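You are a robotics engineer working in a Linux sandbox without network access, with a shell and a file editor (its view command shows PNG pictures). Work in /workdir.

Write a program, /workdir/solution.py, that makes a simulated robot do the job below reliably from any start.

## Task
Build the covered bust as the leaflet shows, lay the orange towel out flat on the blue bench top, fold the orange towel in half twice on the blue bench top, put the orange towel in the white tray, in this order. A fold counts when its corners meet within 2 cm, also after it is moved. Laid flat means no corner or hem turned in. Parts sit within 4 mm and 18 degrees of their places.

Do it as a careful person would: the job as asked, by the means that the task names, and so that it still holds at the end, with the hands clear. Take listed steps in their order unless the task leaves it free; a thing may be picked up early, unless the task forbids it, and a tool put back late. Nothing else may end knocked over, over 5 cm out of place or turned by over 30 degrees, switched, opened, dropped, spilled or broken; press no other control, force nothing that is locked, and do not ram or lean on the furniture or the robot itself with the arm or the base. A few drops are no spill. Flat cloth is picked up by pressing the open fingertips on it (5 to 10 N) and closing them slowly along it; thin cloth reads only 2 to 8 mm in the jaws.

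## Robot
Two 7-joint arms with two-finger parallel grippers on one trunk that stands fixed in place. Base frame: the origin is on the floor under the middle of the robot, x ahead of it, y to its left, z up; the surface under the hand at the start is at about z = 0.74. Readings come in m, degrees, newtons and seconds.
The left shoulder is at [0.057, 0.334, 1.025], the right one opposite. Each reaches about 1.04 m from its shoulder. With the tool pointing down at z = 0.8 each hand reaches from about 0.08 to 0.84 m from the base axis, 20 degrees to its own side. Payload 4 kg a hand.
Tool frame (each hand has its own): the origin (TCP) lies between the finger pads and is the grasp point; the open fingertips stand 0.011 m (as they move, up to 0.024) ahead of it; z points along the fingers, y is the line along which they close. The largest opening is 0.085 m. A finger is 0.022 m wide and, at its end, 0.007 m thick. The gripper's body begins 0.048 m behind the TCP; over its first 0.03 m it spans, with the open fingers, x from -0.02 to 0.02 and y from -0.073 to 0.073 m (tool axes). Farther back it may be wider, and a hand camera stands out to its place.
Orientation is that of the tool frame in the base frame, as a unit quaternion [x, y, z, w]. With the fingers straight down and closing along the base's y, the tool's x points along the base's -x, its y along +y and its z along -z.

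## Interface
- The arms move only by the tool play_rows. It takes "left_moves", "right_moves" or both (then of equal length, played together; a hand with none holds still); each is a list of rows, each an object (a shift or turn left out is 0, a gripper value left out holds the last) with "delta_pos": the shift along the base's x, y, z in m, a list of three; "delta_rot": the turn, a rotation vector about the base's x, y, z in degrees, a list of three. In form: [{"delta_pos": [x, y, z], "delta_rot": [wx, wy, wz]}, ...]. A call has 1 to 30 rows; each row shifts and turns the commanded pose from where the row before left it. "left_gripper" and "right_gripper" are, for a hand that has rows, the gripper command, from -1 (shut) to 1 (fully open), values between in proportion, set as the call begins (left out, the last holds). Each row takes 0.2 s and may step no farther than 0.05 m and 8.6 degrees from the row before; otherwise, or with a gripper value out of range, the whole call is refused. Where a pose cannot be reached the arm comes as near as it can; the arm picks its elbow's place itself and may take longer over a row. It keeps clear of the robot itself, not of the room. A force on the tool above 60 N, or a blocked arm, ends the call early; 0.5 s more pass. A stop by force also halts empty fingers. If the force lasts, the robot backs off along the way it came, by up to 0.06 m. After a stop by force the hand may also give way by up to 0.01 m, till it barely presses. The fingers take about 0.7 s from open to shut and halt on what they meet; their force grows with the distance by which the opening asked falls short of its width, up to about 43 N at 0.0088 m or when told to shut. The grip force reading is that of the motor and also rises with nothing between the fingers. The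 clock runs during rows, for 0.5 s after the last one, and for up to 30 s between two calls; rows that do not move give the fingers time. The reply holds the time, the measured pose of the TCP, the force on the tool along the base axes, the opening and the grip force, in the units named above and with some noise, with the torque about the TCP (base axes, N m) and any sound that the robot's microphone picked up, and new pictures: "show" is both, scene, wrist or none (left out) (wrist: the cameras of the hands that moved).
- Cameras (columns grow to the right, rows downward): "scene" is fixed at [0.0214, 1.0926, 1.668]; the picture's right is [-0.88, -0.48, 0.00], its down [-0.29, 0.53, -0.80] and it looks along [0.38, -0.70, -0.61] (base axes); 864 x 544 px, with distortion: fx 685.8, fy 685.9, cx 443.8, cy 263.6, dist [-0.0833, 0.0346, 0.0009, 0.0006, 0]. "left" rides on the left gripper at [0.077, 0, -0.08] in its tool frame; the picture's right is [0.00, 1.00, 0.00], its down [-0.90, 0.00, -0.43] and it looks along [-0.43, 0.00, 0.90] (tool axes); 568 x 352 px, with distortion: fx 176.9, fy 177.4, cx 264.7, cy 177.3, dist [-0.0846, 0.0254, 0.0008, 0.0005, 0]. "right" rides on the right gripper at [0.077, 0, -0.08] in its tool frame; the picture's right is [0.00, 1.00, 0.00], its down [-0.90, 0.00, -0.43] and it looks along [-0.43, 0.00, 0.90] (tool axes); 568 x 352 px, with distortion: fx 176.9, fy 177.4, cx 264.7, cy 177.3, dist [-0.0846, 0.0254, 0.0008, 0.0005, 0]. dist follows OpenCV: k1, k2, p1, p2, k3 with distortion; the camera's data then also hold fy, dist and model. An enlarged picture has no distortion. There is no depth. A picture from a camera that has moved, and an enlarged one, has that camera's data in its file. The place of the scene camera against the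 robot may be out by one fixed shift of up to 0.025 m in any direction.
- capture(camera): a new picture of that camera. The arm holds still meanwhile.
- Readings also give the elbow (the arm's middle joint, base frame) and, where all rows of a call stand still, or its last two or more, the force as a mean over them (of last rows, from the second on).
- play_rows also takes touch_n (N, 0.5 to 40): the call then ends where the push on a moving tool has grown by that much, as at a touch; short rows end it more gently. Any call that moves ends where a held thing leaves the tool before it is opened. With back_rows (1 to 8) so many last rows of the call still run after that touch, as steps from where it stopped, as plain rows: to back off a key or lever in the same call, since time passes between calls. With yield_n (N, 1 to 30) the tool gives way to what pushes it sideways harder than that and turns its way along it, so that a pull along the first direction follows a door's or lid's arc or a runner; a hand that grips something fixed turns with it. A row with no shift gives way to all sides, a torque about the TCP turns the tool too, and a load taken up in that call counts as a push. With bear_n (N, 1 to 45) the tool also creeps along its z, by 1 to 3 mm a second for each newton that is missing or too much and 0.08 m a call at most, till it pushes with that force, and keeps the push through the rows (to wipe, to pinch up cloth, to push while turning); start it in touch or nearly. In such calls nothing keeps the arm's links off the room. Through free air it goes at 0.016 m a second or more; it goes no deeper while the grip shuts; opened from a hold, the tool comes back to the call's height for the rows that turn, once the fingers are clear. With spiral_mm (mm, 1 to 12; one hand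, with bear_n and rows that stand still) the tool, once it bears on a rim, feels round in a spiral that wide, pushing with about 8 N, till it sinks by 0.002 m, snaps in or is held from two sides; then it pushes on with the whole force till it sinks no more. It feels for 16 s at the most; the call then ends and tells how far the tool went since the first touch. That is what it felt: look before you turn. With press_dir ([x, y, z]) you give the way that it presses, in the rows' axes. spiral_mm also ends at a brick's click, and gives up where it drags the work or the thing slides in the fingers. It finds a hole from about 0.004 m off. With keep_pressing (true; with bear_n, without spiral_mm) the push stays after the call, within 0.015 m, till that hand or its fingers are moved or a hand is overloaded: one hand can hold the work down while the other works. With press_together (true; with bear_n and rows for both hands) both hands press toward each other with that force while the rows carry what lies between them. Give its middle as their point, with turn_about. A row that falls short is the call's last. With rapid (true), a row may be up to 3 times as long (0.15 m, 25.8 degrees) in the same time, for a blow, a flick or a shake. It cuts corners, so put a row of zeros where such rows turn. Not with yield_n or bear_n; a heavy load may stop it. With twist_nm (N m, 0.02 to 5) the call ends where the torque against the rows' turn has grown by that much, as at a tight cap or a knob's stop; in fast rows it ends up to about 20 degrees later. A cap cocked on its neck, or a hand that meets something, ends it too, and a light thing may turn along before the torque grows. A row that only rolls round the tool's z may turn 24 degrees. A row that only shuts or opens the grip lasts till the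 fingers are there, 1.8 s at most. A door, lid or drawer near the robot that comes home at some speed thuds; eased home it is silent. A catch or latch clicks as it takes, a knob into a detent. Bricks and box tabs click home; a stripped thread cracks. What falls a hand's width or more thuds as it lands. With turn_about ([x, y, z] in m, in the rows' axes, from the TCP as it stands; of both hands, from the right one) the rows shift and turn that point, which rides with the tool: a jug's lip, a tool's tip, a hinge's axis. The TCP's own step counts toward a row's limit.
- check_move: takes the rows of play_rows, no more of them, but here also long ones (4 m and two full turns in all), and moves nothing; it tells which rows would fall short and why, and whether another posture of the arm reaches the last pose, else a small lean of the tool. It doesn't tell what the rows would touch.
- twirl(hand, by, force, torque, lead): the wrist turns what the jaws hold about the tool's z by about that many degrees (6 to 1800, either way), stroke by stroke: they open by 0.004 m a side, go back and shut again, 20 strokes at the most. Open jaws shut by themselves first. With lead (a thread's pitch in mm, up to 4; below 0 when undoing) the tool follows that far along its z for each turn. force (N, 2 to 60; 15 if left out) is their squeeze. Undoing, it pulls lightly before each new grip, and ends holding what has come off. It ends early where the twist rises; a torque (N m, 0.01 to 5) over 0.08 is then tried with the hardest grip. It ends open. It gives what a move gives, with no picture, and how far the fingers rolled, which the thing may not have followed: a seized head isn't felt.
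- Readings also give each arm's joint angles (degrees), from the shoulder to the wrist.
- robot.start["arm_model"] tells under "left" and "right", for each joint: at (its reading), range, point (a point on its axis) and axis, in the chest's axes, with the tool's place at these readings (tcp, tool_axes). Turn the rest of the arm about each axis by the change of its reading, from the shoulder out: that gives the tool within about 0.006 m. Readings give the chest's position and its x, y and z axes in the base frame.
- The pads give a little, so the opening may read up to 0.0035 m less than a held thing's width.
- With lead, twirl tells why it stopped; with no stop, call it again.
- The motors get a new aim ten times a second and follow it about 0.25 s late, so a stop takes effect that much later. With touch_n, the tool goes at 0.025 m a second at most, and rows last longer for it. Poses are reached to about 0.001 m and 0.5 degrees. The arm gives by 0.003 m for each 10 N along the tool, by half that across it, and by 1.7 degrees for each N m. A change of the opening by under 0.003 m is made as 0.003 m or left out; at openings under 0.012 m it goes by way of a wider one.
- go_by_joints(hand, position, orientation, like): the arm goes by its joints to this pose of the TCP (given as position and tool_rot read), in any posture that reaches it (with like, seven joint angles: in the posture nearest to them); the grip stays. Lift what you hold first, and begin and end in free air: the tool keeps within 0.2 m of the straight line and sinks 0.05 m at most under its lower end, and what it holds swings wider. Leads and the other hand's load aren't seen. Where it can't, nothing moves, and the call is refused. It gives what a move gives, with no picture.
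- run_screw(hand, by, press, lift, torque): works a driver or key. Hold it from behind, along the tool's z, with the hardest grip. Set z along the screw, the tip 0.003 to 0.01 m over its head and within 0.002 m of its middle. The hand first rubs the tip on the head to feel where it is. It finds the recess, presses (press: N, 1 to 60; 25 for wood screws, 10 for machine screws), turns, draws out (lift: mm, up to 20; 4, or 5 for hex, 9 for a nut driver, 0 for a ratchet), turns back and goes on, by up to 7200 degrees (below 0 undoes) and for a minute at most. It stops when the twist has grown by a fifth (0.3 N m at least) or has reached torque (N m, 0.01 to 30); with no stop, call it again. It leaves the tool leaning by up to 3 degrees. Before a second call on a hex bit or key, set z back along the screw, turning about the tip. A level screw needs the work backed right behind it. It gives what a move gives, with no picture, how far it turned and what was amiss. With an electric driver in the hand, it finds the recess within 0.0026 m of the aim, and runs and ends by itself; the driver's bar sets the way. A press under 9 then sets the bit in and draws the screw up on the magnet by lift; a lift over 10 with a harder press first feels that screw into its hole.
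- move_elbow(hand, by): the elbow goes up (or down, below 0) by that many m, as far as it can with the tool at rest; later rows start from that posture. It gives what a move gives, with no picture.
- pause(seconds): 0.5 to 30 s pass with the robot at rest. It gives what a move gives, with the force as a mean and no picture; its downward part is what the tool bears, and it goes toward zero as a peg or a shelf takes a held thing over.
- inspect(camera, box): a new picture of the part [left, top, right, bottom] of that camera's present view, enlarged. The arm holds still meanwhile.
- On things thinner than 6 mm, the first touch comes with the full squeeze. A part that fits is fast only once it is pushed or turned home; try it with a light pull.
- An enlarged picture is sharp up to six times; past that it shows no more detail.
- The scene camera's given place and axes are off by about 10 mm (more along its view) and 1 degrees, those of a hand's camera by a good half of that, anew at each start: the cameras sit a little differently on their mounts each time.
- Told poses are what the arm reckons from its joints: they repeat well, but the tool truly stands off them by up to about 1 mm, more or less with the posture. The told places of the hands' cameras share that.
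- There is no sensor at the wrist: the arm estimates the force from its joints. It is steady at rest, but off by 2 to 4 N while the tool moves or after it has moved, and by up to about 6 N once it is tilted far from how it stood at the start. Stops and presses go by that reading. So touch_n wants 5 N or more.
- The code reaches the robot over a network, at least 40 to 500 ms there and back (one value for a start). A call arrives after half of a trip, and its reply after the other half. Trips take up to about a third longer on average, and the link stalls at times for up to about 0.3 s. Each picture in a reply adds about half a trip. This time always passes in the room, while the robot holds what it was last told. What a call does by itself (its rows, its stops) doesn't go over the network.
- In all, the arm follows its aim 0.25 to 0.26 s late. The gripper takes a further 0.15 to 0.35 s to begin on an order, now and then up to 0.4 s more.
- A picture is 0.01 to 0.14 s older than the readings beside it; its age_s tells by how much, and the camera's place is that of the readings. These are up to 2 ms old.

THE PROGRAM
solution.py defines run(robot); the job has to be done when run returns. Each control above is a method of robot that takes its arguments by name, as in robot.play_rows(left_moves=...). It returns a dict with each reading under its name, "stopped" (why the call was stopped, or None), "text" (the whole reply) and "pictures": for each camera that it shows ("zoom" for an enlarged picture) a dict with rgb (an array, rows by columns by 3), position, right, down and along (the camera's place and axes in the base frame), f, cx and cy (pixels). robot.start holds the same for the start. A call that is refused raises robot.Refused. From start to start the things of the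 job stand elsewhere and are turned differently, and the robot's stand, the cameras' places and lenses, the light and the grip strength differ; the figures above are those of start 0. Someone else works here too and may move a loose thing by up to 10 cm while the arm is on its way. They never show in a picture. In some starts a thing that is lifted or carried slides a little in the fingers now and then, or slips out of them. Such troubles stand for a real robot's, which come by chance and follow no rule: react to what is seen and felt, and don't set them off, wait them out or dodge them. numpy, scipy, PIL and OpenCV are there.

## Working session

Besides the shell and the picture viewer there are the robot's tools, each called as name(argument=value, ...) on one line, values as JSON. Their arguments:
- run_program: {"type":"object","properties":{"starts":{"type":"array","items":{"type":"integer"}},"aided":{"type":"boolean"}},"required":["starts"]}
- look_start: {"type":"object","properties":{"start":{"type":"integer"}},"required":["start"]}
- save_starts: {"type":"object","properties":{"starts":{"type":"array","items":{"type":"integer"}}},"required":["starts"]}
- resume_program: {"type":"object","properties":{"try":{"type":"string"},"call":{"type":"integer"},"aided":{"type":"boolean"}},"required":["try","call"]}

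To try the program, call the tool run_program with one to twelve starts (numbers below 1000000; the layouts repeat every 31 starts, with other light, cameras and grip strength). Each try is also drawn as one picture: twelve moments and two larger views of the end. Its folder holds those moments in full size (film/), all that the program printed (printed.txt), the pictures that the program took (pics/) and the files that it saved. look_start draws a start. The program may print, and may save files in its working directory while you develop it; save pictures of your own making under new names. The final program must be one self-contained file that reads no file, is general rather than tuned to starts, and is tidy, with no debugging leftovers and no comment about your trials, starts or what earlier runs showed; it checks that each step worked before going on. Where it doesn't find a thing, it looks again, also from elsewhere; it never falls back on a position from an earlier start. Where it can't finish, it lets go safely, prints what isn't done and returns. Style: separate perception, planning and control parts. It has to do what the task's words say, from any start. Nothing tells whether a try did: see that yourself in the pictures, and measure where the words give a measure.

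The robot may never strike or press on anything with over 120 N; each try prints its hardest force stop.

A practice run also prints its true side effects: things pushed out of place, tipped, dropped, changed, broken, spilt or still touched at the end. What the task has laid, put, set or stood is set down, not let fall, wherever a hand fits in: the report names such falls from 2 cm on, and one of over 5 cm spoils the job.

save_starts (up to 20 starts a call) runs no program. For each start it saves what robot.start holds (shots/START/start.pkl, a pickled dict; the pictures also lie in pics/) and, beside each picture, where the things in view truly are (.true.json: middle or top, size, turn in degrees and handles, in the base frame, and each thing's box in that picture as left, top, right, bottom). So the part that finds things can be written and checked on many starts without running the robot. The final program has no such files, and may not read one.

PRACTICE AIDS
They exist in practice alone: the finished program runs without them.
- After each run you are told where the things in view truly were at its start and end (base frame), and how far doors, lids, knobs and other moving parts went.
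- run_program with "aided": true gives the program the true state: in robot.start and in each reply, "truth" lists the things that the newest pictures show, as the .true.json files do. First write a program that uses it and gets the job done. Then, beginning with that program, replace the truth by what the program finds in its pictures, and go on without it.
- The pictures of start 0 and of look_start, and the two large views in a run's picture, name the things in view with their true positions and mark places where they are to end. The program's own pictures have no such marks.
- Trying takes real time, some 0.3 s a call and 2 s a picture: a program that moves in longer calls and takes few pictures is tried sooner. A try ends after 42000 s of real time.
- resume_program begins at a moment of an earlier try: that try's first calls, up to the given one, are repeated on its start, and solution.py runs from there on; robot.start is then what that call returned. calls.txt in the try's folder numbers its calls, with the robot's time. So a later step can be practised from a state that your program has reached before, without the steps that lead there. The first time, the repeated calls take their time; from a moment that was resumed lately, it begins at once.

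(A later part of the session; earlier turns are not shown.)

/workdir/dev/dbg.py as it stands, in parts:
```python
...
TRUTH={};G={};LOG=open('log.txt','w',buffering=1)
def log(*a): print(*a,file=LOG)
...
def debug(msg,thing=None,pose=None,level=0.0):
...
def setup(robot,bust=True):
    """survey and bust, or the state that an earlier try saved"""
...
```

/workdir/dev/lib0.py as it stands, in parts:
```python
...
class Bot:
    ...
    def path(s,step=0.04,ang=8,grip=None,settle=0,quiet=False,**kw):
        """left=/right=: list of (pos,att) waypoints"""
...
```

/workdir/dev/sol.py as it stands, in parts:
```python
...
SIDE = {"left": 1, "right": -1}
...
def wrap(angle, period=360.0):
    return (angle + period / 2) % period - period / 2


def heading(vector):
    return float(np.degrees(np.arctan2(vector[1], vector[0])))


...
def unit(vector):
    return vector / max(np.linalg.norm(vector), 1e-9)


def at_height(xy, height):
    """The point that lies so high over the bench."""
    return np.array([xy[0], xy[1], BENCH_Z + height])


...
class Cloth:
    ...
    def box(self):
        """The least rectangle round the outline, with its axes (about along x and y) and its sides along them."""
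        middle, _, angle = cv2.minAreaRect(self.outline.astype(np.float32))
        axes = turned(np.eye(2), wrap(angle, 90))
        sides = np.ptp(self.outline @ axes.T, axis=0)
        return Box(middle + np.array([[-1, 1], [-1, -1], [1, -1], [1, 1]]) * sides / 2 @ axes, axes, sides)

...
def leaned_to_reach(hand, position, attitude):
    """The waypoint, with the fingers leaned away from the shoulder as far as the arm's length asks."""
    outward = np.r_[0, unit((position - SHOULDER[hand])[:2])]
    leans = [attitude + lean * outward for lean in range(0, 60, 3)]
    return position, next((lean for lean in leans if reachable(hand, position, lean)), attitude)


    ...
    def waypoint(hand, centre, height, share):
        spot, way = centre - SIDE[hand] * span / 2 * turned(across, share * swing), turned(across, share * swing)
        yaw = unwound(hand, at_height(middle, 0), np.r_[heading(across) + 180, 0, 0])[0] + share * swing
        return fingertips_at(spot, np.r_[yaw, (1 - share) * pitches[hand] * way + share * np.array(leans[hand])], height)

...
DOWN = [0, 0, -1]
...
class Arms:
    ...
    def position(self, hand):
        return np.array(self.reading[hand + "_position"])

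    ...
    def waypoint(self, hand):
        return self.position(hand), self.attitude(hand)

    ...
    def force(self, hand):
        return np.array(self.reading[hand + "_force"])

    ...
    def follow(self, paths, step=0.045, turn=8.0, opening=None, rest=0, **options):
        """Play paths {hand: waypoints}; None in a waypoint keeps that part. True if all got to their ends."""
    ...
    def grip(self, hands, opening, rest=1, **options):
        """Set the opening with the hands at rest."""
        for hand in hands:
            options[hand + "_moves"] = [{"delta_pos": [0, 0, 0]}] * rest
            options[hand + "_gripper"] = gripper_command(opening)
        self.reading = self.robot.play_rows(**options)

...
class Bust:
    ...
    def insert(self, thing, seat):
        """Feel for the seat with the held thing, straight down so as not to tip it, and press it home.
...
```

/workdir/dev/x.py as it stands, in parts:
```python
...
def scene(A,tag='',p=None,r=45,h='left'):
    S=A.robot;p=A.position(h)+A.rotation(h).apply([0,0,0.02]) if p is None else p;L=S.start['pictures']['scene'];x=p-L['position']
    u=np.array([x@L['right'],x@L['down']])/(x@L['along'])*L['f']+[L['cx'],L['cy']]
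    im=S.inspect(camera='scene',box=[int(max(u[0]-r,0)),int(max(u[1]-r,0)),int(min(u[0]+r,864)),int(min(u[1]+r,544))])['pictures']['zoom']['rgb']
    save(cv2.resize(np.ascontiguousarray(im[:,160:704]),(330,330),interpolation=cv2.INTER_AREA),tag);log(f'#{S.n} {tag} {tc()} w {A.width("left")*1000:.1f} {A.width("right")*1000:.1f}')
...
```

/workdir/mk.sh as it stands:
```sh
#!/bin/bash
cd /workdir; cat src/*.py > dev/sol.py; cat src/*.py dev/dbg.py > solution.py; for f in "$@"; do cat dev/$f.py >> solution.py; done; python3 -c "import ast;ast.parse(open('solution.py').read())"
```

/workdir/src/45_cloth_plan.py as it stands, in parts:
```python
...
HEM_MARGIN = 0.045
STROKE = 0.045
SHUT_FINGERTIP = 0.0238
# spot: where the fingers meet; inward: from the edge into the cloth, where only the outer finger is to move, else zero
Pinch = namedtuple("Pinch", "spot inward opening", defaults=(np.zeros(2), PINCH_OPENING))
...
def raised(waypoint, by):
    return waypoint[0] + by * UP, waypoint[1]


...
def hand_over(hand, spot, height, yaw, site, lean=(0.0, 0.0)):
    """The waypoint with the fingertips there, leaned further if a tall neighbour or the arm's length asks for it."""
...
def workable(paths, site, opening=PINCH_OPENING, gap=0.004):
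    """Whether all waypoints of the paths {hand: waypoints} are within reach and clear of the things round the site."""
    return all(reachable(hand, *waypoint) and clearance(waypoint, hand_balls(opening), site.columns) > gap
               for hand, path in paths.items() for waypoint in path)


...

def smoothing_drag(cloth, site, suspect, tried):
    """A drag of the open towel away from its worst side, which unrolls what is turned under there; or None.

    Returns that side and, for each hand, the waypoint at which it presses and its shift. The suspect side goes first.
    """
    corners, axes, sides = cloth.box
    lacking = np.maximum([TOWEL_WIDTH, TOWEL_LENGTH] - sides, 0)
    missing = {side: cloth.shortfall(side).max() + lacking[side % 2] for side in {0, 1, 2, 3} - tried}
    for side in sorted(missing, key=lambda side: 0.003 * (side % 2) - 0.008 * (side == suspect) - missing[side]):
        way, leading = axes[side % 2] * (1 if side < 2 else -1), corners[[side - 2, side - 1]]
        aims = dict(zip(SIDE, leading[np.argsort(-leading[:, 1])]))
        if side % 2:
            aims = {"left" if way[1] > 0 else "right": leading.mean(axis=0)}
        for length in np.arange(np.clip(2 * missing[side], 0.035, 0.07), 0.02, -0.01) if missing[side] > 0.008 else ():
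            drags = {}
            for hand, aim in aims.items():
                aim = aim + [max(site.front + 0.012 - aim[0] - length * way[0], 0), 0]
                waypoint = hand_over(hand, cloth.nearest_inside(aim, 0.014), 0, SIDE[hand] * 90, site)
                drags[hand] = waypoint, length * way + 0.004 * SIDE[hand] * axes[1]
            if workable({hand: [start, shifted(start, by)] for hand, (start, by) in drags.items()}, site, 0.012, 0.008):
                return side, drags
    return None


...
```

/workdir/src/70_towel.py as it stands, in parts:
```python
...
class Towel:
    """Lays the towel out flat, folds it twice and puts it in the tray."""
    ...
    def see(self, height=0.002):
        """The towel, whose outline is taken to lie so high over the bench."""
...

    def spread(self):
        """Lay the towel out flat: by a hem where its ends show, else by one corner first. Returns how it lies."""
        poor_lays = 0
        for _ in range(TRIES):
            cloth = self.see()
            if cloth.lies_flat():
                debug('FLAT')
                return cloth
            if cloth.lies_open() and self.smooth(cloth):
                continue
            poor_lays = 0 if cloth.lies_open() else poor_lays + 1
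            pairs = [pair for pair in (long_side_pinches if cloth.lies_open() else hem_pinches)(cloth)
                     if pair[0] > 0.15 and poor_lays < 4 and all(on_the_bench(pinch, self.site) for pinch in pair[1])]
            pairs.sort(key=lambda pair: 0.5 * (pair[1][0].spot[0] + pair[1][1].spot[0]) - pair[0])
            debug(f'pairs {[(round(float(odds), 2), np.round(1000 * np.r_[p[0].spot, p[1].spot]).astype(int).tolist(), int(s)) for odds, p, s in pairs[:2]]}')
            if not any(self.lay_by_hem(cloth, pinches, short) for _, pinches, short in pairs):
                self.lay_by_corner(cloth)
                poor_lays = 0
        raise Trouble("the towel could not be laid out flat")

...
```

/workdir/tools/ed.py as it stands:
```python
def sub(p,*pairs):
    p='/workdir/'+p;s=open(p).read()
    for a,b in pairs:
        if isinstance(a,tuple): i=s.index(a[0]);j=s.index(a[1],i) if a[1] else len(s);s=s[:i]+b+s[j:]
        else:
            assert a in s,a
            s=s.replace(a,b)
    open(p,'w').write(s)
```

```bash
cd /workdir && python3 - <<'E'
import sys;sys.path.insert(0,'tools')
from ed import sub
sub('src/45_cloth_plan.py',("def smoothing_drag(",'''def corner_strokes(cloth, site, corners):
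    """Paths on which the shut fingers stroke two corners (left, right) of the open towel outward and down."""
    paths = {}
    for hand, tip in zip(SIDE, cloth.box.corners[corners]):
        way = unit(np.sign(cloth.box.axes @ (tip - cloth.middle)) @ cloth.box.axes)
        yaw = SIDE[hand] * 90 + wrap(heading(way), 180)
        for beyond in np.arange(0.012, -0.03, -0.004):
            paths[hand] = [hand_over(hand, tip + ahead * way, height, yaw, site) for ahead, height
                           in ((-0.08, 0.05), (-0.075, 0.012), (-0.06, IRON), (beyond, IRON), (beyond, 0.04))]
            if workable({hand: paths[hand]}, site, 0.0):
                break
    return paths


def smoothing_drag('''),("STROKE = 0.045\n","STROKE = 0.045\nIRON = 0.0045\n"))
sub('src/70_towel.py',("    def spread(self):",'''    def iron(self, cloth):
        """Stroke the four corners of the open towel down."""
        for corners in ([0, 1], [3, 2]):
            paths = corner_strokes(cloth, self.site, corners)
            self.arms.follow({hand: [leaned_to_reach(hand, *raised(path[0], 0.05)), path[0]] for hand, path in paths.items()}, opening=0)
            ok = self.arms.follow({hand: path[1:] for hand, path in paths.items()}, step=0.012)
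            debug(f'ironed {ok} {[np.round(1000 * np.linalg.norm(path[2][0] - path[3][0])) for path in paths.values()]}')

    def spread(self):'''))
E
cat > dev/e8.py <<'E'
TRIES=14;ROUNDS=1
def run(robot):
    global IRON
    S,A,P=setup(robot);T=Towel(P)
    for IRON in (0.0045,0.003):
        c=T.see();T.iron(c)
    T.see()
E
./mk.sh e8
```

```text
(no output)
```

resume_program(try="042_start9", call=277, aided=true)

```text
start 9: the program crashed; ended at 482 s after 4 calls; force stops 0; side effects: none; picture: runs/048_start9/film.png
truly, at the start (base frame, m): walnut plinth middle [0.552, 0.253, 0.761], turned -163.0 degrees; grey bust neck middle [0.596, 0.389, 0.772], turned 78.0 degrees; grey bust head middle [0.575, 0.111, 0.773], turned -65.0 degrees; clear dust cover middle [0.735, 0.426, 0.825], turned -176.0 degrees; orange towel middle [0.629, -0.119, 0.758], its own corners [[0.608, -0.066, 0.741], [0.75, -0.051, 0.751], [0.694, -0.164, 0.759], [0.528, -0.199, 0.741]], 33% lying open; blue bench top top [0.77, -0.05, 0.74], turned -90.0 degrees; white tray top [0.61, -0.42, 0.744], turned -90.0 degrees; bust stand middle [0.715, 0.24, 0.757], turned -90.0 degrees; white tray middle [0.61, -0.42, 0.755], turned -90.0 degrees
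truly, at the end (base frame, m): walnut plinth middle [0.716, 0.217, 0.781], turned 179.0 degrees; grey bust neck middle [0.716, 0.223, 0.814], turned -93.0 degrees; grey bust head middle [0.717, 0.249, 0.863], turned -91.0 degrees; clear dust cover middle [0.715, 0.239, 0.839], turned -177.0 degrees; orange towel middle [0.59, -0.084, 0.741], its own corners [[0.733, 0.093, 0.742], [0.477, 0.095, 0.756], [0.441, -0.261, 0.741], [0.715, -0.278, 0.746]], 100% lying open; blue bench top top [0.77, -0.05, 0.74], turned -90.0 degrees; white tray top [0.61, -0.422, 0.744], turned -90.0 degrees
Traceback (most recent call last):
  File "solution.py", line 1998, in run
    S,A,P=setup(robot);T=Towel(P)
          ~~~~~^^^^^^^
  File "solution.py", line 1987, in setup
    if np.linalg.norm(d['poses'][0][:2]-TRUTH['bust stand']['centre'][:2])<0.004: break
                                        ~~~~~^^^^^^^^^^^^^^
KeyError: 'bust stand'
```

resume_program(try="042_start12", call=218, aided=true)

```text
start 12: the program ran to its end; ended at 490 s after 20 calls; force stops 0; side effects: none; picture: runs/049_start12/film.png
truly, at the start (base frame, m): walnut plinth middle [0.419, 0.492, 0.761], turned -64.0 degrees; grey bust neck middle [0.528, 0.168, 0.772], turned 89.0 degrees; grey bust head middle [0.481, 0.315, 0.773], turned -29.0 degrees; clear dust cover middle [0.592, 0.48, 0.825], turned -163.0 degrees; orange towel middle [0.557, -0.023, 0.758], its own corners [[0.512, 0.022, 0.741], [0.629, 0.066, 0.753], [0.609, -0.052, 0.789], [0.476, -0.15, 0.741]], 32% lying open; blue bench top top [0.67, 0.0, 0.74], turned -90.0 degrees; white tray top [0.51, -0.37, 0.744], turned -90.0 degrees; bust stand middle [0.615, 0.29, 0.757], turned -90.0 degrees
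truly, at the end (base frame, m): walnut plinth middle [0.615, 0.269, 0.781], turned -91.0 degrees; grey bust neck middle [0.616, 0.274, 0.814], turned -94.0 degrees; grey bust head middle [0.618, 0.299, 0.863], turned -97.0 degrees; clear dust cover middle [0.615, 0.289, 0.839], turned -164.0 degrees; orange towel middle [0.61, -0.149, 0.745], its own corners [[0.48, -0.283, 0.771], [0.725, -0.34, 0.759], [0.749, 0.032, 0.748], [0.474, 0.025, 0.755]], 87% lying open; blue bench top top [0.67, 0.0, 0.74], turned -90.0 degrees; white tray top [0.506, -0.397, 0.744], turned -86.0 degrees; bust stand middle [0.615, 0.29, 0.757], turned -90.0 degrees; leaflet middle [0.879, -0.113, 0.873], turned -80.0 degrees
```

```bash
cd /workdir; ls runs | tail -4; cat runs/049_start12/log.txt | cut -c1-230; cat runs/049_start12/calls.txt | tail -22 | cut -c1-200
```

```text
046_start6
047_start6
048_start9
049_start12
state /workdir/runs/042_start12/state.pkl
#4 t436 site (np.float64(0.315), np.float64(-0.02999999999999975)) | w 85.1 F [0.1, 1.7, -0.1] j7 87
#6 t441 VIEW1 [[368, -224, 10], [635, -219, 14], [637, 154, 8], [364, 143, 17]] open 0.98 top 17 area 1.01 whole True misfit 4 sides [275.  376.1 275.  374.7]
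#8 t451 ironed True [np.float64(72.0), np.float64(72.0)] | w 0.0 F [0.4, -0.5, 0.7] j7 65
#10 t459 ironed True [np.float64(72.0), np.float64(72.0)] | w 0.0 F [0.0, -1.4, -1.0] j7 20
#12 t463 VIEW2 [[445, -254, 6], [675, -295, 6], [715, 73, 8], [441, 66, 16]] open 0.89 top 38 area 0.83 whole False misfit 13 sides [245.8 323.9 257.  360.1]
#14 t466 VIEW3 [[445, -254, 6], [675, -295, 6], [715, 73, 8], [441, 66, 16]] open 0.89 top 38 area 0.91 whole True misfit 23 sides [276.  322.3 277.2 354.9]
#16 t475 ironed True [np.float64(72.0), np.float64(32.0)] | w 0.0 F [0.4, 0.9, 0.1] j7 74
#18 t484 ironed True [np.float64(55.0), np.float64(69.0)] | w 0.0 F [0.0, 0.4, -1.1] j7 4
#20 t489 VIEW4 [[480, -283, 31], [725, -340, 19], [749, 32, 8], [474, 25, 15]] open 0.87 top 31 area 0.90 whole True misfit 26 sides [278.  305.5 279.4 368.1]
217 435.8 s play_rows
218 436.3 s inspect
219 436.9 s capture
220 437.5 s capture
221 438.1 s capture
222 439.7 s pause
223 441.2 s play_rows
224 441.7 s inspect
225 446.8 s play_rows
226 450.9 s play_rows
227 454.8 s play_rows
228 458.9 s play_rows
229 462.7 s play_rows
230 463.1 s inspect
231 465.6 s play_rows
232 466.0 s inspect
233 471.2 s play_rows
234 475.3 s play_rows
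235 479.8 s play_rows
236 483.9 s play_rows
237 488.8 s play_rows
238 489.2 s inspect
```

```bash
cd /workdir && ./mk.sh e8; python3 dev/cv.py 4 0.7 runs/049_start12/top0*.pkl; ls runs/049_start12/film; cat tools/mont.py
```

```text
00_0s.png
01_25s.png
02_56s.png
03_80s.png
04_108s.png
05_139s.png
06_176s.png
07_225s.png
08_292s.png
09_347s.png
10_436s.png
11_490s.png
import sys,glob
from PIL import Image, ImageDraw
def mont(fs,cols,out='/workdir/view/a.png',crop=None,scale=1.0):
    ims=[Image.open(f).convert('RGB') if isinstance(f,str) else Image.fromarray(f) for f in fs]
    if crop: ims=[i.crop(crop) for i in ims]
    if scale!=1: ims=[i.resize((int(i.width*scale),int(i.height*scale)),Image.LANCZOS) for i in ims]
    w=max(i.width for i in ims);h=max(i.height for i in ims)
    im=Image.new('RGB',(w*cols,h*((len(ims)+cols-1)//cols)))
    for k,i in enumerate(ims):
        if isinstance(fs[k],str): ImageDraw.Draw(i).text((3,3),fs[k].split('/')[-1][:-4],fill=(0,255,0))
        im.paste(i,(w*(k%cols),h*(k//cols)))
    im.save(out)
if __name__=='__main__':
    mont(sys.argv[3:],int(sys.argv[1]),scale=float(sys.argv[2]))
```

View /workdir/view/a.png

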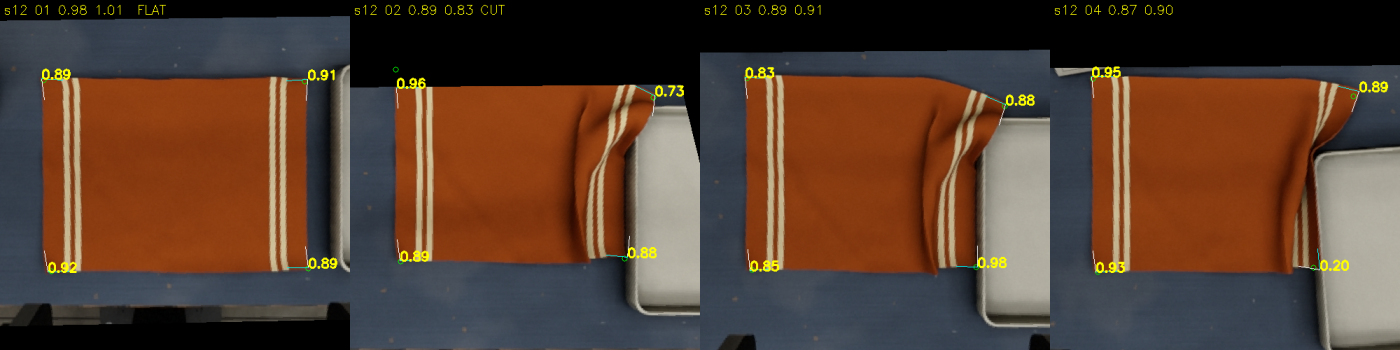

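```bash
cd /workdir && python3 - <<'E'
import sys;sys.path.insert(0,'tools')
from ed import sub
sub('dev/dbg.py',("TRUTH['bust stand']['centre'][:2])<0.004","TRUTH['blue bench top_top']['top'][:2]-[-0.055,0.29])<0.004"))
E
cat > dev/e8.py <<'E'
TRIES=14;ROUNDS=1
def run(robot):
    global IRON
    S,A,P=setup(robot);T=Towel(P)
    c=T.see()
    for corners in ([0, 1], [3, 2]):
        paths = corner_strokes(c, T.site, corners)
        A.follow({hand: [leaned_to_reach(hand, *raised(path[0], 0.05)), path[0]] for hand, path in paths.items()}, opening=0);scene(A,'above',r=70)
        for k in range(1,5):
            A.follow({hand: [path[k]] for hand, path in paths.items()}, step=0.012);scene(A,f'k{k}',r=40,h='right');log(A.position('left'),A.force('left'),A.force('right'))
    T.see()
E
./mk.sh x e8
```

```text
(no output)
```

resume_program(try="042_start12", call=218, aided=true)

```text
start 12: the program ran to its end; ended at 475 s after 28 calls; force stops 0; side effects: none; picture: runs/050_start12/film.png
truly, at the start (base frame, m): walnut plinth middle [0.419, 0.492, 0.761], turned -64.0 degrees; grey bust neck middle [0.528, 0.168, 0.772], turned 89.0 degrees; grey bust head middle [0.481, 0.315, 0.773], turned -29.0 degrees; clear dust cover middle [0.592, 0.48, 0.825], turned -163.0 degrees; orange towel middle [0.557, -0.023, 0.758], its own corners [[0.512, 0.022, 0.741], [0.629, 0.066, 0.753], [0.609, -0.052, 0.789], [0.476, -0.15, 0.741]], 32% lying open; blue bench top top [0.67, 0.0, 0.74], turned -90.0 degrees; white tray top [0.51, -0.37, 0.744], turned -90.0 degrees; bust stand middle [0.615, 0.29, 0.757], turned -90.0 degrees
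truly, at the end (base frame, m): walnut plinth middle [0.615, 0.269, 0.781], turned -91.0 degrees; grey bust neck middle [0.616, 0.274, 0.814], turned -94.0 degrees; grey bust head middle [0.618, 0.299, 0.863], turned -97.0 degrees; clear dust cover middle [0.615, 0.289, 0.839], turned -164.0 degrees; orange towel middle [0.47, 0.006, 0.742], its own corners [[0.346, -0.189, 0.75], [0.612, -0.172, 0.754], [0.599, 0.201, 0.748], [0.326, 0.177, 0.757]], 100% lying open; blue bench top top [0.67, 0.0, 0.74], turned -90.0 degrees; white tray top [0.51, -0.37, 0.744], turned -90.0 degrees; bust stand middle [0.615, 0.29, 0.757], turned -90.0 degrees
```

```bash
cd /workdir && d=$(ls -d runs/* | tail -1); cut -c1-200 $d/log.txt; python3 tools/mont.py 5 0.8 $d/x*.png
```

```text
state /workdir/runs/042_start12/state.pkl
#4 t436 site (np.float64(0.315), np.float64(-0.02999999999999975)) | w 85.1 F [0.1, 1.7, -0.1] j7 87
#6 t441 VIEW1 [[368, -224, 10], [635, -219, 14], [637, 154, 8], [364, 143, 17]] open 0.98 top 17 area 1.01 whole True misfit 4 sides [275.  374.5 275.  376.1]
#8 above [[368, -224, 10], [635, -219, 14], [637, 154, 8], [364, 143, 17]] open 0.98 top 17 w 0.0 0.0
#10 k1 [[368, -224, 10], [635, -219, 14], [637, 154, 8], [364, 143, 17]] open 0.98 top 17 w 0.0 0.0
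[0.4 0.1 0.8] [-1.3 -0.9  0.9] [-0.9  0.9  0.6]
#12 k2 [[368, -224, 10], [635, -219, 14], [637, 154, 9], [364, 143, 17]] open 0.98 top 17 w 0.0 0.0
[0.4 0.1 0.8] [0.1 0.  0.5] [-0.3  1.2 -1.2]
#14 k3 [[350, -194, 10], [616, -178, 14], [603, 196, 8], [331, 174, 20]] open 1.0 top 20 w 0.0 0.0
[0.4 0.2 0.8] [-0.1 -0.6 -0.5] [0.4 2.  0. ]
#16 k4 [[346, -189, 10], [612, -172, 14], [599, 201, 8], [326, 177, 17]] open 0.99 top 17 w 0.0 0.0
[0.4 0.2 0.8] [ 0.   0.3 -1. ] [-0.7  0.9 -1.9]
#18 above [[346, -189, 10], [612, -172, 14], [599, 201, 8], [326, 177, 17]] open 0.99 top 17 w 0.0 0.0
#20 k1 [[346, -189, 10], [612, -172, 14], [599, 201, 8], [326, 177, 17]] open 0.99 top 17 w 0.0 0.0
[0.6 0.1 0.8] [-1.3  2.4  0.9] [-0.4  1.   0.3]
#22 k2 [[346, -189, 10], [615, -171, 10], [600, 201, 6], [326, 177, 17]] open 1.0 top 17 w 0.0 0.0
[0.6 0.1 0.8] [-0.5 -0.6  0. ] [-0.2  1.2  0. ]
#24 k3 [[346, -189, 10], [612, -172, 14], [599, 201, 8], [326, 177, 17]] open 1.0 top 17 w 0.0 0.0
[0.6 0.2 0.8] [-0.4 -0.4  0.1] [-0.7  2.  -0.1]
#26 k4 [[346, -189, 10], [612, -172, 14], [599, 201, 8], [326, 177, 17]] open 1.0 top 17 w 0.0 0.0
[0.6 0.2 0.8] [-0.1  0.  -0.3] [-0.7  1.2 -0.8]
#28 t474 VIEW2 [[346, -189, 10], [612, -172, 14], [599, 201, 8], [326, 177, 17]] open 1.0 top 17 area 1.01 whole True misfit 4 sides [274.7 375.9 274.3 375.3]
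```

View /workdir/view/a.png

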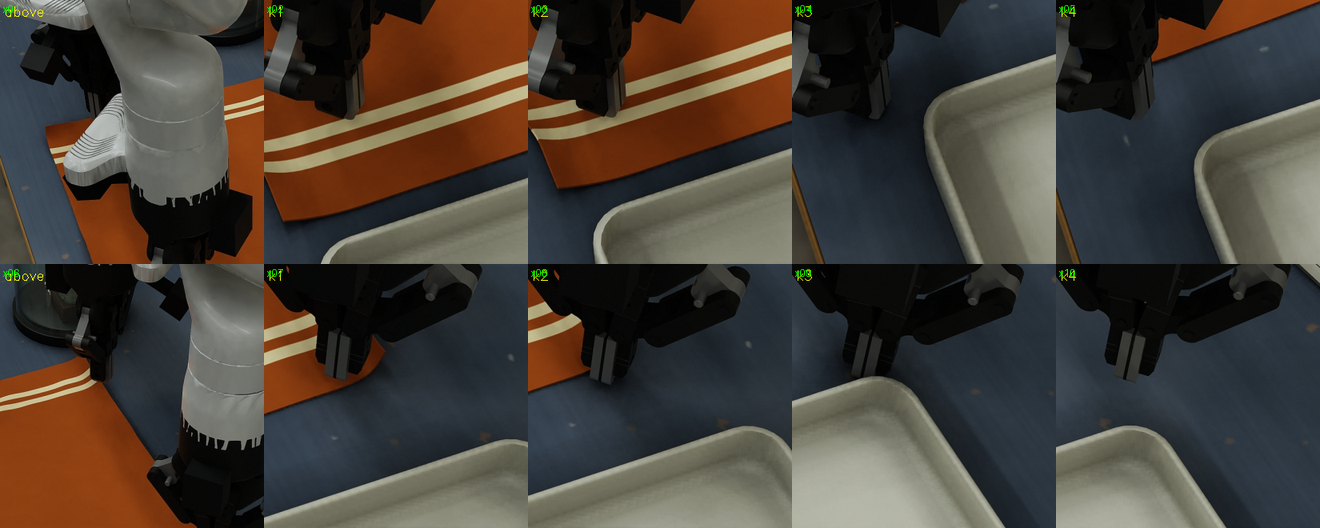

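```bash
cd /workdir && python3 - <<'E'
import sys;sys.path.insert(0,'tools')
from ed import sub
sub('src/45_cloth_plan.py',(("def corner_strokes(","def smoothing_drag("),""),("IRON = 0.0045\n",""))
sub('src/70_towel.py',(("    def iron(self","    def spread(self):"),""))
E
for s in 1 2 4 5 10; do echo == $s; grep -a "VIEW\|FLAT\|FOLD\|dragged\|laid\|pinched" runs/042_start$s/log.txt | sed 's/| w .*//; s/array//g; s/np.float64//g; s/  */ /g; s/whole True //; s/area [0-9.]* //' | awk '/open (0\.9|1\.0)|PAIRS|SPREAD|FLAT|FOLD|dragged|laid/' | cut -c1-175; done
```

```text
== 1
#170 t264 laid inward [-1. 0.] outward (1, 0) True 
#190 t306 laid inward [-0.4 -0.9] outward (0, 1) True 
#195 t317 VIEW4 [[401, 32, 1], [663, 12, 1], [637, -341, 1], [369, -313, 4]] open 0.94 top 15 misfit 10 sides [265.2 351.2 274.3 358.4]
#202 t329 dragged from side 3 [([ -4.5, -51.5])] 
#204 t333 VIEW5 [[390, 4, 1], [662, -14, 1], [633, -387, 1], [363, -360, 4]] open 0.99 top 10 misfit 8 sides [270.4 374.6 271. 373.6]
#219 t362 laid inward [-1. 0.] outward (1, 0) True 
#223 t370 VIEW6 [[412, 12, 1], [674, 3, 1], [677, -369, 1], [406, -360, 4]] open 1.0 top 17 misfit 5 sides [264.1 374.1 274.7 374.8]
#229 t382 dragged from side 2 [([-34.9, 4.5]), ([-35. , -3.5])] 
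#231 t386 VIEW7 [[375, 9, 1], [648, -2, 1], [639, -377, 1], [367, -368, 4]] open 1.0 top 9 misfit 4 sides [273.3 375.1 275.3 374.6]
#231 t386 FLAT 
#245 t425 VIEW8 [[416, 10, 3], [422, 7, 1], [416, -369, 1], [413, -366, 6]] open 0.52 top 11 PAIRS 7 misfit 6 sides [137.4 376.2 135.4 373.6]
#245 t425 FOLD1 True 
#260 t468 VIEW9 [[417, -123, 2], [393, -186, 1], [398, -139, 2], [413, -119, 5]] open 0.29 top 24 SPREAD 70 misfit 17 sides [202.4 165.4 188.6 132.5]
#260 t468 FOLD2 False 
== 2
#186 t349 laid inward [-1. 0.1] outward (0, 1) True 
#191 t360 VIEW3 [[740, -330, 1], [466, -336, 3], [449, 19, 1], [716, 28, 6]] open 0.97 top 15 misfit 14 sides [269.5 362.7 276.6 370.5]
#198 t375 dragged from side 3 [([ 1.7, -42.4])] 
#200 t380 VIEW4 [[743, -365, 1], [469, -375, 3], [449, -6, 1], [715, -2, 8]] open 0.99 top 11 misfit 9 sides [269.9 371.2 274.2 374.2]
#206 t393 dragged from side 2 [([-35.2, 2.1]), ([-34.7, -5.9])] 
#208 t398 VIEW5 [[711, -368, 1], [435, -381, 3], [414, -5, 1], [685, -8, 8]] open 1.0 top 11 misfit 10 sides [275.1 375.8 275.2 368.6]
#214 t412 dragged from side 0 [([24.8, 5.2]), ([25.2, -2.8])] 
#216 t416 VIEW6 [[731, -370, 1], [455, -382, 3], [432, -8, 1], [708, 1, 3]] open 1.0 top 7 misfit 5 sides [274.6 373.6 276. 375.4]
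#216 t416 FLAT 
#230 t459 VIEW7 [[462, -368, 1], [460, -365, 4], [464, 9, 2], [467, 5, 1]] open 0.51 top 10 PAIRS 5 misfit 4 sides [138.1 373.5 137.3 375.4]
#230 t459 FOLD1 True 
#245 t508 VIEW8 [[465, -111, 4], [467, -111, 9], [474, -110, 1], [469, -116, 1]] open 0.27 top 15 SPREAD 11 misfit 3 sides [188.5 138.3 187.8 135.8]
#245 t508 FOLD2 True 
#249 t515 VIEW9 [[465, -111, 4], [467, -111, 9], [474, -110, 1], [469, -116, 1]] open 0.27 top 15 SPREAD 11 misfit 3 sides [188.2 138.6 186.3 136. ]
#262 t546 VIEW10 [[676, -436, 9], [675, -437, 12], [676, -442, 5], [671, -438, 5]] open 0.26 top 19 SPREAD 9 misfit 5 sides [145.8 194. 145.4 194. ]
== 4
#154 t280 laid inward [ 1. -0.] outward (1, 0) True 
#175 t329 laid inward [ 1. -0.] outward (0, 1) True 
#179 t338 VIEW3 [[687, 104, 1], [464, 106, 1], [467, -260, 1], [742, -245, 6]] open 0.97 top 16 misfit 15 sides [260.7 366.2 277.5 368.3]
#186 t352 dragged from side 3 [([ 2.1, -50.5])] 
#188 t357 VIEW4 [[690, 67, 1], [463, 66, 1], [469, -304, 1], [746, -291, 6]] open 0.98 top 16 misfit 16 sides [261.5 382.5 277.5 373. ]
#194 t370 dragged from side 2 [([-51.1, 1.9]), ([-50.8, -6. ])] 
#196 t374 VIEW5 [[685, 71, 1], [414, 69, 1], [419, -308, 1], [696, -295, 6]] open 1.0 top 9 misfit 10 sides [277.1 384.2 275.7 371.4]
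#202 t388 dragged from side 0 [([34.8, 5.2]), ([35.1, -2.8])] 
#204 t393 VIEW6 [[721, 75, 1], [446, 68, 1], [451, -305, 1], [729, -297, 6]] open 1.0 top 6 misfit 11 sides [273.8 381.8 275.8 374.4]
#218 t426 laid inward [1. 0.] outward (1, 0) True 
#228 t449 dragged from side 2 [([-70.1, -0.1]), ([-69.6, -8.1])] 
#230 t453 VIEW8 [[416, 86, 13], [683, 104, 16], [634, -251, 2], [451, -289, 1]] open 0.94 top 27 misfit 19 sides [292.9 378.3 225.4 374.7]
#237 t469 dragged from side 1 [([-7.6, 73.6])] 
#239 t473 VIEW9 [[409, 156, 13], [676, 174, 16], [714, -191, 1], [443, -219, 1]] open 1.0 top 16 misfit 9 sides [275. 377.4 268.9 374.9]
#246 t488 dragged from side 3 [([ 3.6, -38.8])] 
#248 t492 VIEW10 [[411, 119, 13], [678, 140, 16], [719, -225, 1], [446, -254, 1]] open 0.99 top 16 misfit 6 sides [274.2 377. 270.5 375.5]
#248 t492 FLAT 
#262 t534 VIEW11 [[470, 109, 15], [470, 105, 1], [472, -267, 1], [465, -266, 1]] open 0.53 top 15 PAIRS 15 misfit 4 sides [137.8 375.8 136.3 376.2]
#262 t534 FOLD1 True 
#277 t581 VIEW12 [[482, -16, 1], [475, -26, 3], [474, -18, 4], [473, -14, 5]] open 0.26 top 17 SPREAD 12 misfit 3 sides [189. 138.3 189.1 136.5]
#277 t581 FOLD2 True 
#281 t588 VIEW13 [[482, -16, 1], [475, -26, 3], [474, -18, 4], [473, -14, 5]] open 0.26 top 17 SPREAD 12 misfit 3 sides [189. 139. 189.1 136. ]
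#294 t618 VIEW14 [[693, -347, 5], [687, -342, 7], [693, -342, 8], [696, -340, 10]] open 0.26 top 21 SPREAD 10 misfit 6 sides [148.2 198.3 144.6 193. ]
== 5
#432 t753 laid inward [-1. 0.] outward (0, 1) True 
#437 t764 VIEW3 [[712, -249, 2], [438, -236, 6], [454, 124, 1], [675, 99, 1]] open 0.97 top 16 misfit 34 sides [271.5 356.3 275. 379.9]
#444 t778 dragged from side 3 [([ -1.6, -59. ])] 
#446 t783 VIEW4 [[712, -287, 2], [437, -277, 6], [447, 93, 1], [674, 65, 1]] open 0.98 top 13 misfit 29 sides [271.1 371.9 274.1 376.8]
#452 t796 dragged from side 2 [([-62.3, 5.3]), ([-62.5, -2.7])] 
#454 t800 VIEW5 [[651, -297, 2], [386, -278, -24], [397, 95, 0], [636, 53, 1]] open 0.98 top 15 misfit 25 sides [282.7 377.9 256.7 373.7]
#460 t813 dragged from side 0 [([46. , 2.3]), ([45.7, -5.7])] 
#462 t818 VIEW6 [[689, -298, 2], [414, -273, 5], [442, 99, 1], [681, 56, 1]] open 1.0 top 12 misfit 22 sides [272.3 374.3 278. 377.5]
#499 t906 laid inward [1. 0.] outward (0, -1) True 
#554 t1021 laid inward [-1. 0.] outward (1, 0) True 
#573 t1060 laid inward [1. 0.] outward (1, 0) True 
#577 t1068 VIEW12 [[722, 101, 18], [471, 102, 10], [466, -271, 2], [716, -265, 22]] open 0.98 top 22 misfit 16 sides [268.2 372.7 277.7 374.7]
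#583 t1081 dragged from side 2 [([-35. , 4.2]), ([-35. , -3.8])] 
#585 t1086 VIEW13 [[689, 104, 18], [434, 104, 8], [437, -273, 2], [688, -261, 22]] open 0.97 top 22 misfit 16 sides [269.3 375.3 276. 373.7]
#592 t1101 dragged from side 1 [([-0.5, 39. ])] 
#594 t1105 VIEW14 [[689, 133, 18], [434, 132, 8], [436, -244, 2], [687, -233, 22]] open 0.98 top 22 misfit 16 sides [268.1 376.3 274.9 375.9]
#601 t1119 dragged from side 3 [([ 0.3, -39. ])] 
the towel could not be laid out flat
== 10
#246 t386 laid inward [ 1. -0.] outward (1, 0) True 
#268 t431 laid inward [0.3 1. ] outward (0, 1) False 
#293 t494 laid inward [-1. -0.] outward (1, 0) True 
#298 t505 VIEW4 [[424, -227, 1], [669, -209, 1], [688, 150, 13], [416, 148, 1]] open 0.94 top 18 misfit 23 sides [257.4 375.1 260.7 363.2]
#304 t517 dragged from side 2 [([-49.9, 3.4]), ([-49.8, -4.6])] 
#306 t521 VIEW5 [[375, -229, 1], [649, -217, 1], [637, 149, 18], [368, 149, 1]] open 1.0 top 18 misfit 4 sides [274.9 376.2 275. 372.1]
#306 t521 FLAT 
#320 t563 VIEW6 [[416, -224, 3], [420, -219, 1], [425, 157, 1], [420, 154, 2]] open 0.51 top 10 PAIRS 7 misfit 5 sides [136.8 377.9 137. 372.6]
#320 t563 FOLD1 True 
#335 t607 VIEW7 [[421, 38, 1], [387, -31, 7], [389, -25, 5], [422, 23, 1]] open 0.3 top 27 SPREAD 77 misfit 31 sides [182.9 168.7 219.5 129.9]
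#335 t607 FOLD2 False 
```

```bash
cd /workdir && cat > dev/e8.py <<'E'
TRIES=14;ROUNDS=1
def iron(T,c,index,z,dwell=0):
    A=T.arms;hand='left' if index in(0,3) else 'right';other='right' if hand=='left' else 'left'
    tip=c.box.corners[index];way=unit(tip-c.middle);yaw=SIDE[hand]*90+wrap(heading(way),180)
    path=[hand_over(hand,tip+a*way,h,yaw,T.site) for a,h in((-0.08,0.1),(-0.075,0.012),(-0.06,z),(-0.012,z),(0.008,z),(0.008,0.05))]
    w=hand_over(other,c.middle-0.05*way,0,SIDE[other]*90,T.site)
    A.follow({hand:[leaned_to_reach(hand,*raised(path[0],0.08)),path[0]],other:[raised(w,0.15),raised(w,0.03)]},opening=0)
    A.follow({hand:[path[1]],other:[raised(w,0.006)]},step=0.014)
    A.grip([other],0,rest=4,bear_n=8,press_dir=DOWN,keep_pressing=True)
    A.follow({hand:path[2:4]},step=0.012,rest=1+dwell);scene(A,'on',r=35,h=hand);log(A.force(hand),A.force(other))
    A.follow({hand:path[4:]},step=0.012)
    A.follow({h:[raised(A.waypoint(h),0.08)] for h in SIDE},step=0.03);scene(A,'after',r=35,p=at_height(tip,0))
def run(robot):
    S,A,P=setup(robot);T=Towel(P)
    c=T.see()
    K=np.array(TRUTH['orange towel']['own_corners']);k=K[K[:,2].argmax()];i=np.linalg.norm(c.box.corners-k[:2],axis=1).argmin()
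    iron(T,c,i,0.0045);c=T.see()
    iron(T,c,i,0.002,25);T.see()
E
./mk.sh x e8
```

```text
(no output)
```

resume_program(try="042_start9", call=277, aided=true)

```text
start 9: the program ran to its end; ended at 522 s after 27 calls; force stops 0; side effects: none; picture: runs/051_start9/film.png
truly, at the start (base frame, m): walnut plinth middle [0.552, 0.253, 0.761], turned -163.0 degrees; grey bust neck middle [0.596, 0.389, 0.772], turned 78.0 degrees; grey bust head middle [0.575, 0.111, 0.773], turned -65.0 degrees; clear dust cover middle [0.735, 0.426, 0.825], turned -176.0 degrees; orange towel middle [0.629, -0.119, 0.758], its own corners [[0.608, -0.066, 0.741], [0.75, -0.051, 0.751], [0.694, -0.164, 0.759], [0.528, -0.199, 0.741]], 33% lying open; blue bench top top [0.77, -0.05, 0.74], turned -90.0 degrees; white tray top [0.61, -0.42, 0.744], turned -90.0 degrees; bust stand middle [0.715, 0.24, 0.757], turned -90.0 degrees; white tray middle [0.61, -0.42, 0.755], turned -90.0 degrees
truly, at the end (base frame, m): walnut plinth middle [0.716, 0.217, 0.781], turned 179.0 degrees; grey bust neck middle [0.716, 0.223, 0.814], turned -93.0 degrees; grey bust head middle [0.717, 0.249, 0.863], turned -91.0 degrees; clear dust cover middle [0.715, 0.239, 0.839], turned -177.0 degrees; orange towel middle [0.589, -0.083, 0.741], its own corners [[0.73, 0.094, 0.742], [0.464, 0.11, 0.752], [0.441, -0.259, 0.742], [0.715, -0.276, 0.746]], 99% lying open; blue bench top top [0.77, -0.05, 0.74], turned -90.0 degrees; white tray top [0.61, -0.422, 0.744], turned -90.0 degrees
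```

```bash
cd /workdir && d=$(ls -d runs/* | tail -1); cut -c1-200 $d/log.txt; python3 tools/mont.py 4 0.8 $d/x*.png
```

```text
state /workdir/runs/042_start9/state.pkl
#4 t480 site (np.float64(0.41500000000000004), np.float64(-0.0849999999999998)) | w 85.1 F [3.1, -0.1, -0.9] j7 89
#6 t483 VIEW1 [[733, 93, 2], [477, 95, 16], [441, -261, 1], [715, -278, 6]] open 1.0 top 16 area 1.00 whole True misfit 17 sides [276.4 373.9 274.3 372.5]
#11 on [[733, 93, 2], [461, 111, 1], [441, -261, 1], [715, -278, 6]] open 1.0 top 7 w 0.0 0.0
[ 1.5 -0.8  0. ] [ 1.5 -0.7  7.5]
#14 after [[733, 93, 2], [467, 107, 13], [441, -261, 1], [715, -278, 6]] open 1.0 top 15 w 0.0 0.0
#16 t499 VIEW2 [[733, 93, 2], [467, 107, 13], [441, -261, 1], [715, -278, 6]] open 1.0 top 15 area 1.01 whole True misfit 3 sides [276.8 373.8 273.7 372.6]
#22 on [[730, 94, 2], [460, 113, 1], [441, -259, 2], [715, -276, 6]] open 0.99 top 8 w 0.0 0.0
[ 0.8 -0.8 -0.5] [-1.4 -0.8  7.8]
#25 after [[730, 94, 2], [464, 110, 12], [441, -259, 2], [715, -276, 6]] open 0.99 top 15 w 0.0 0.0
#27 t522 VIEW3 [[730, 94, 2], [464, 110, 12], [441, -259, 2], [715, -276, 6]] open 0.99 top 15 area 0.99 whole True misfit 3 sides [271.6 373.6 273.3 370.7]
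```

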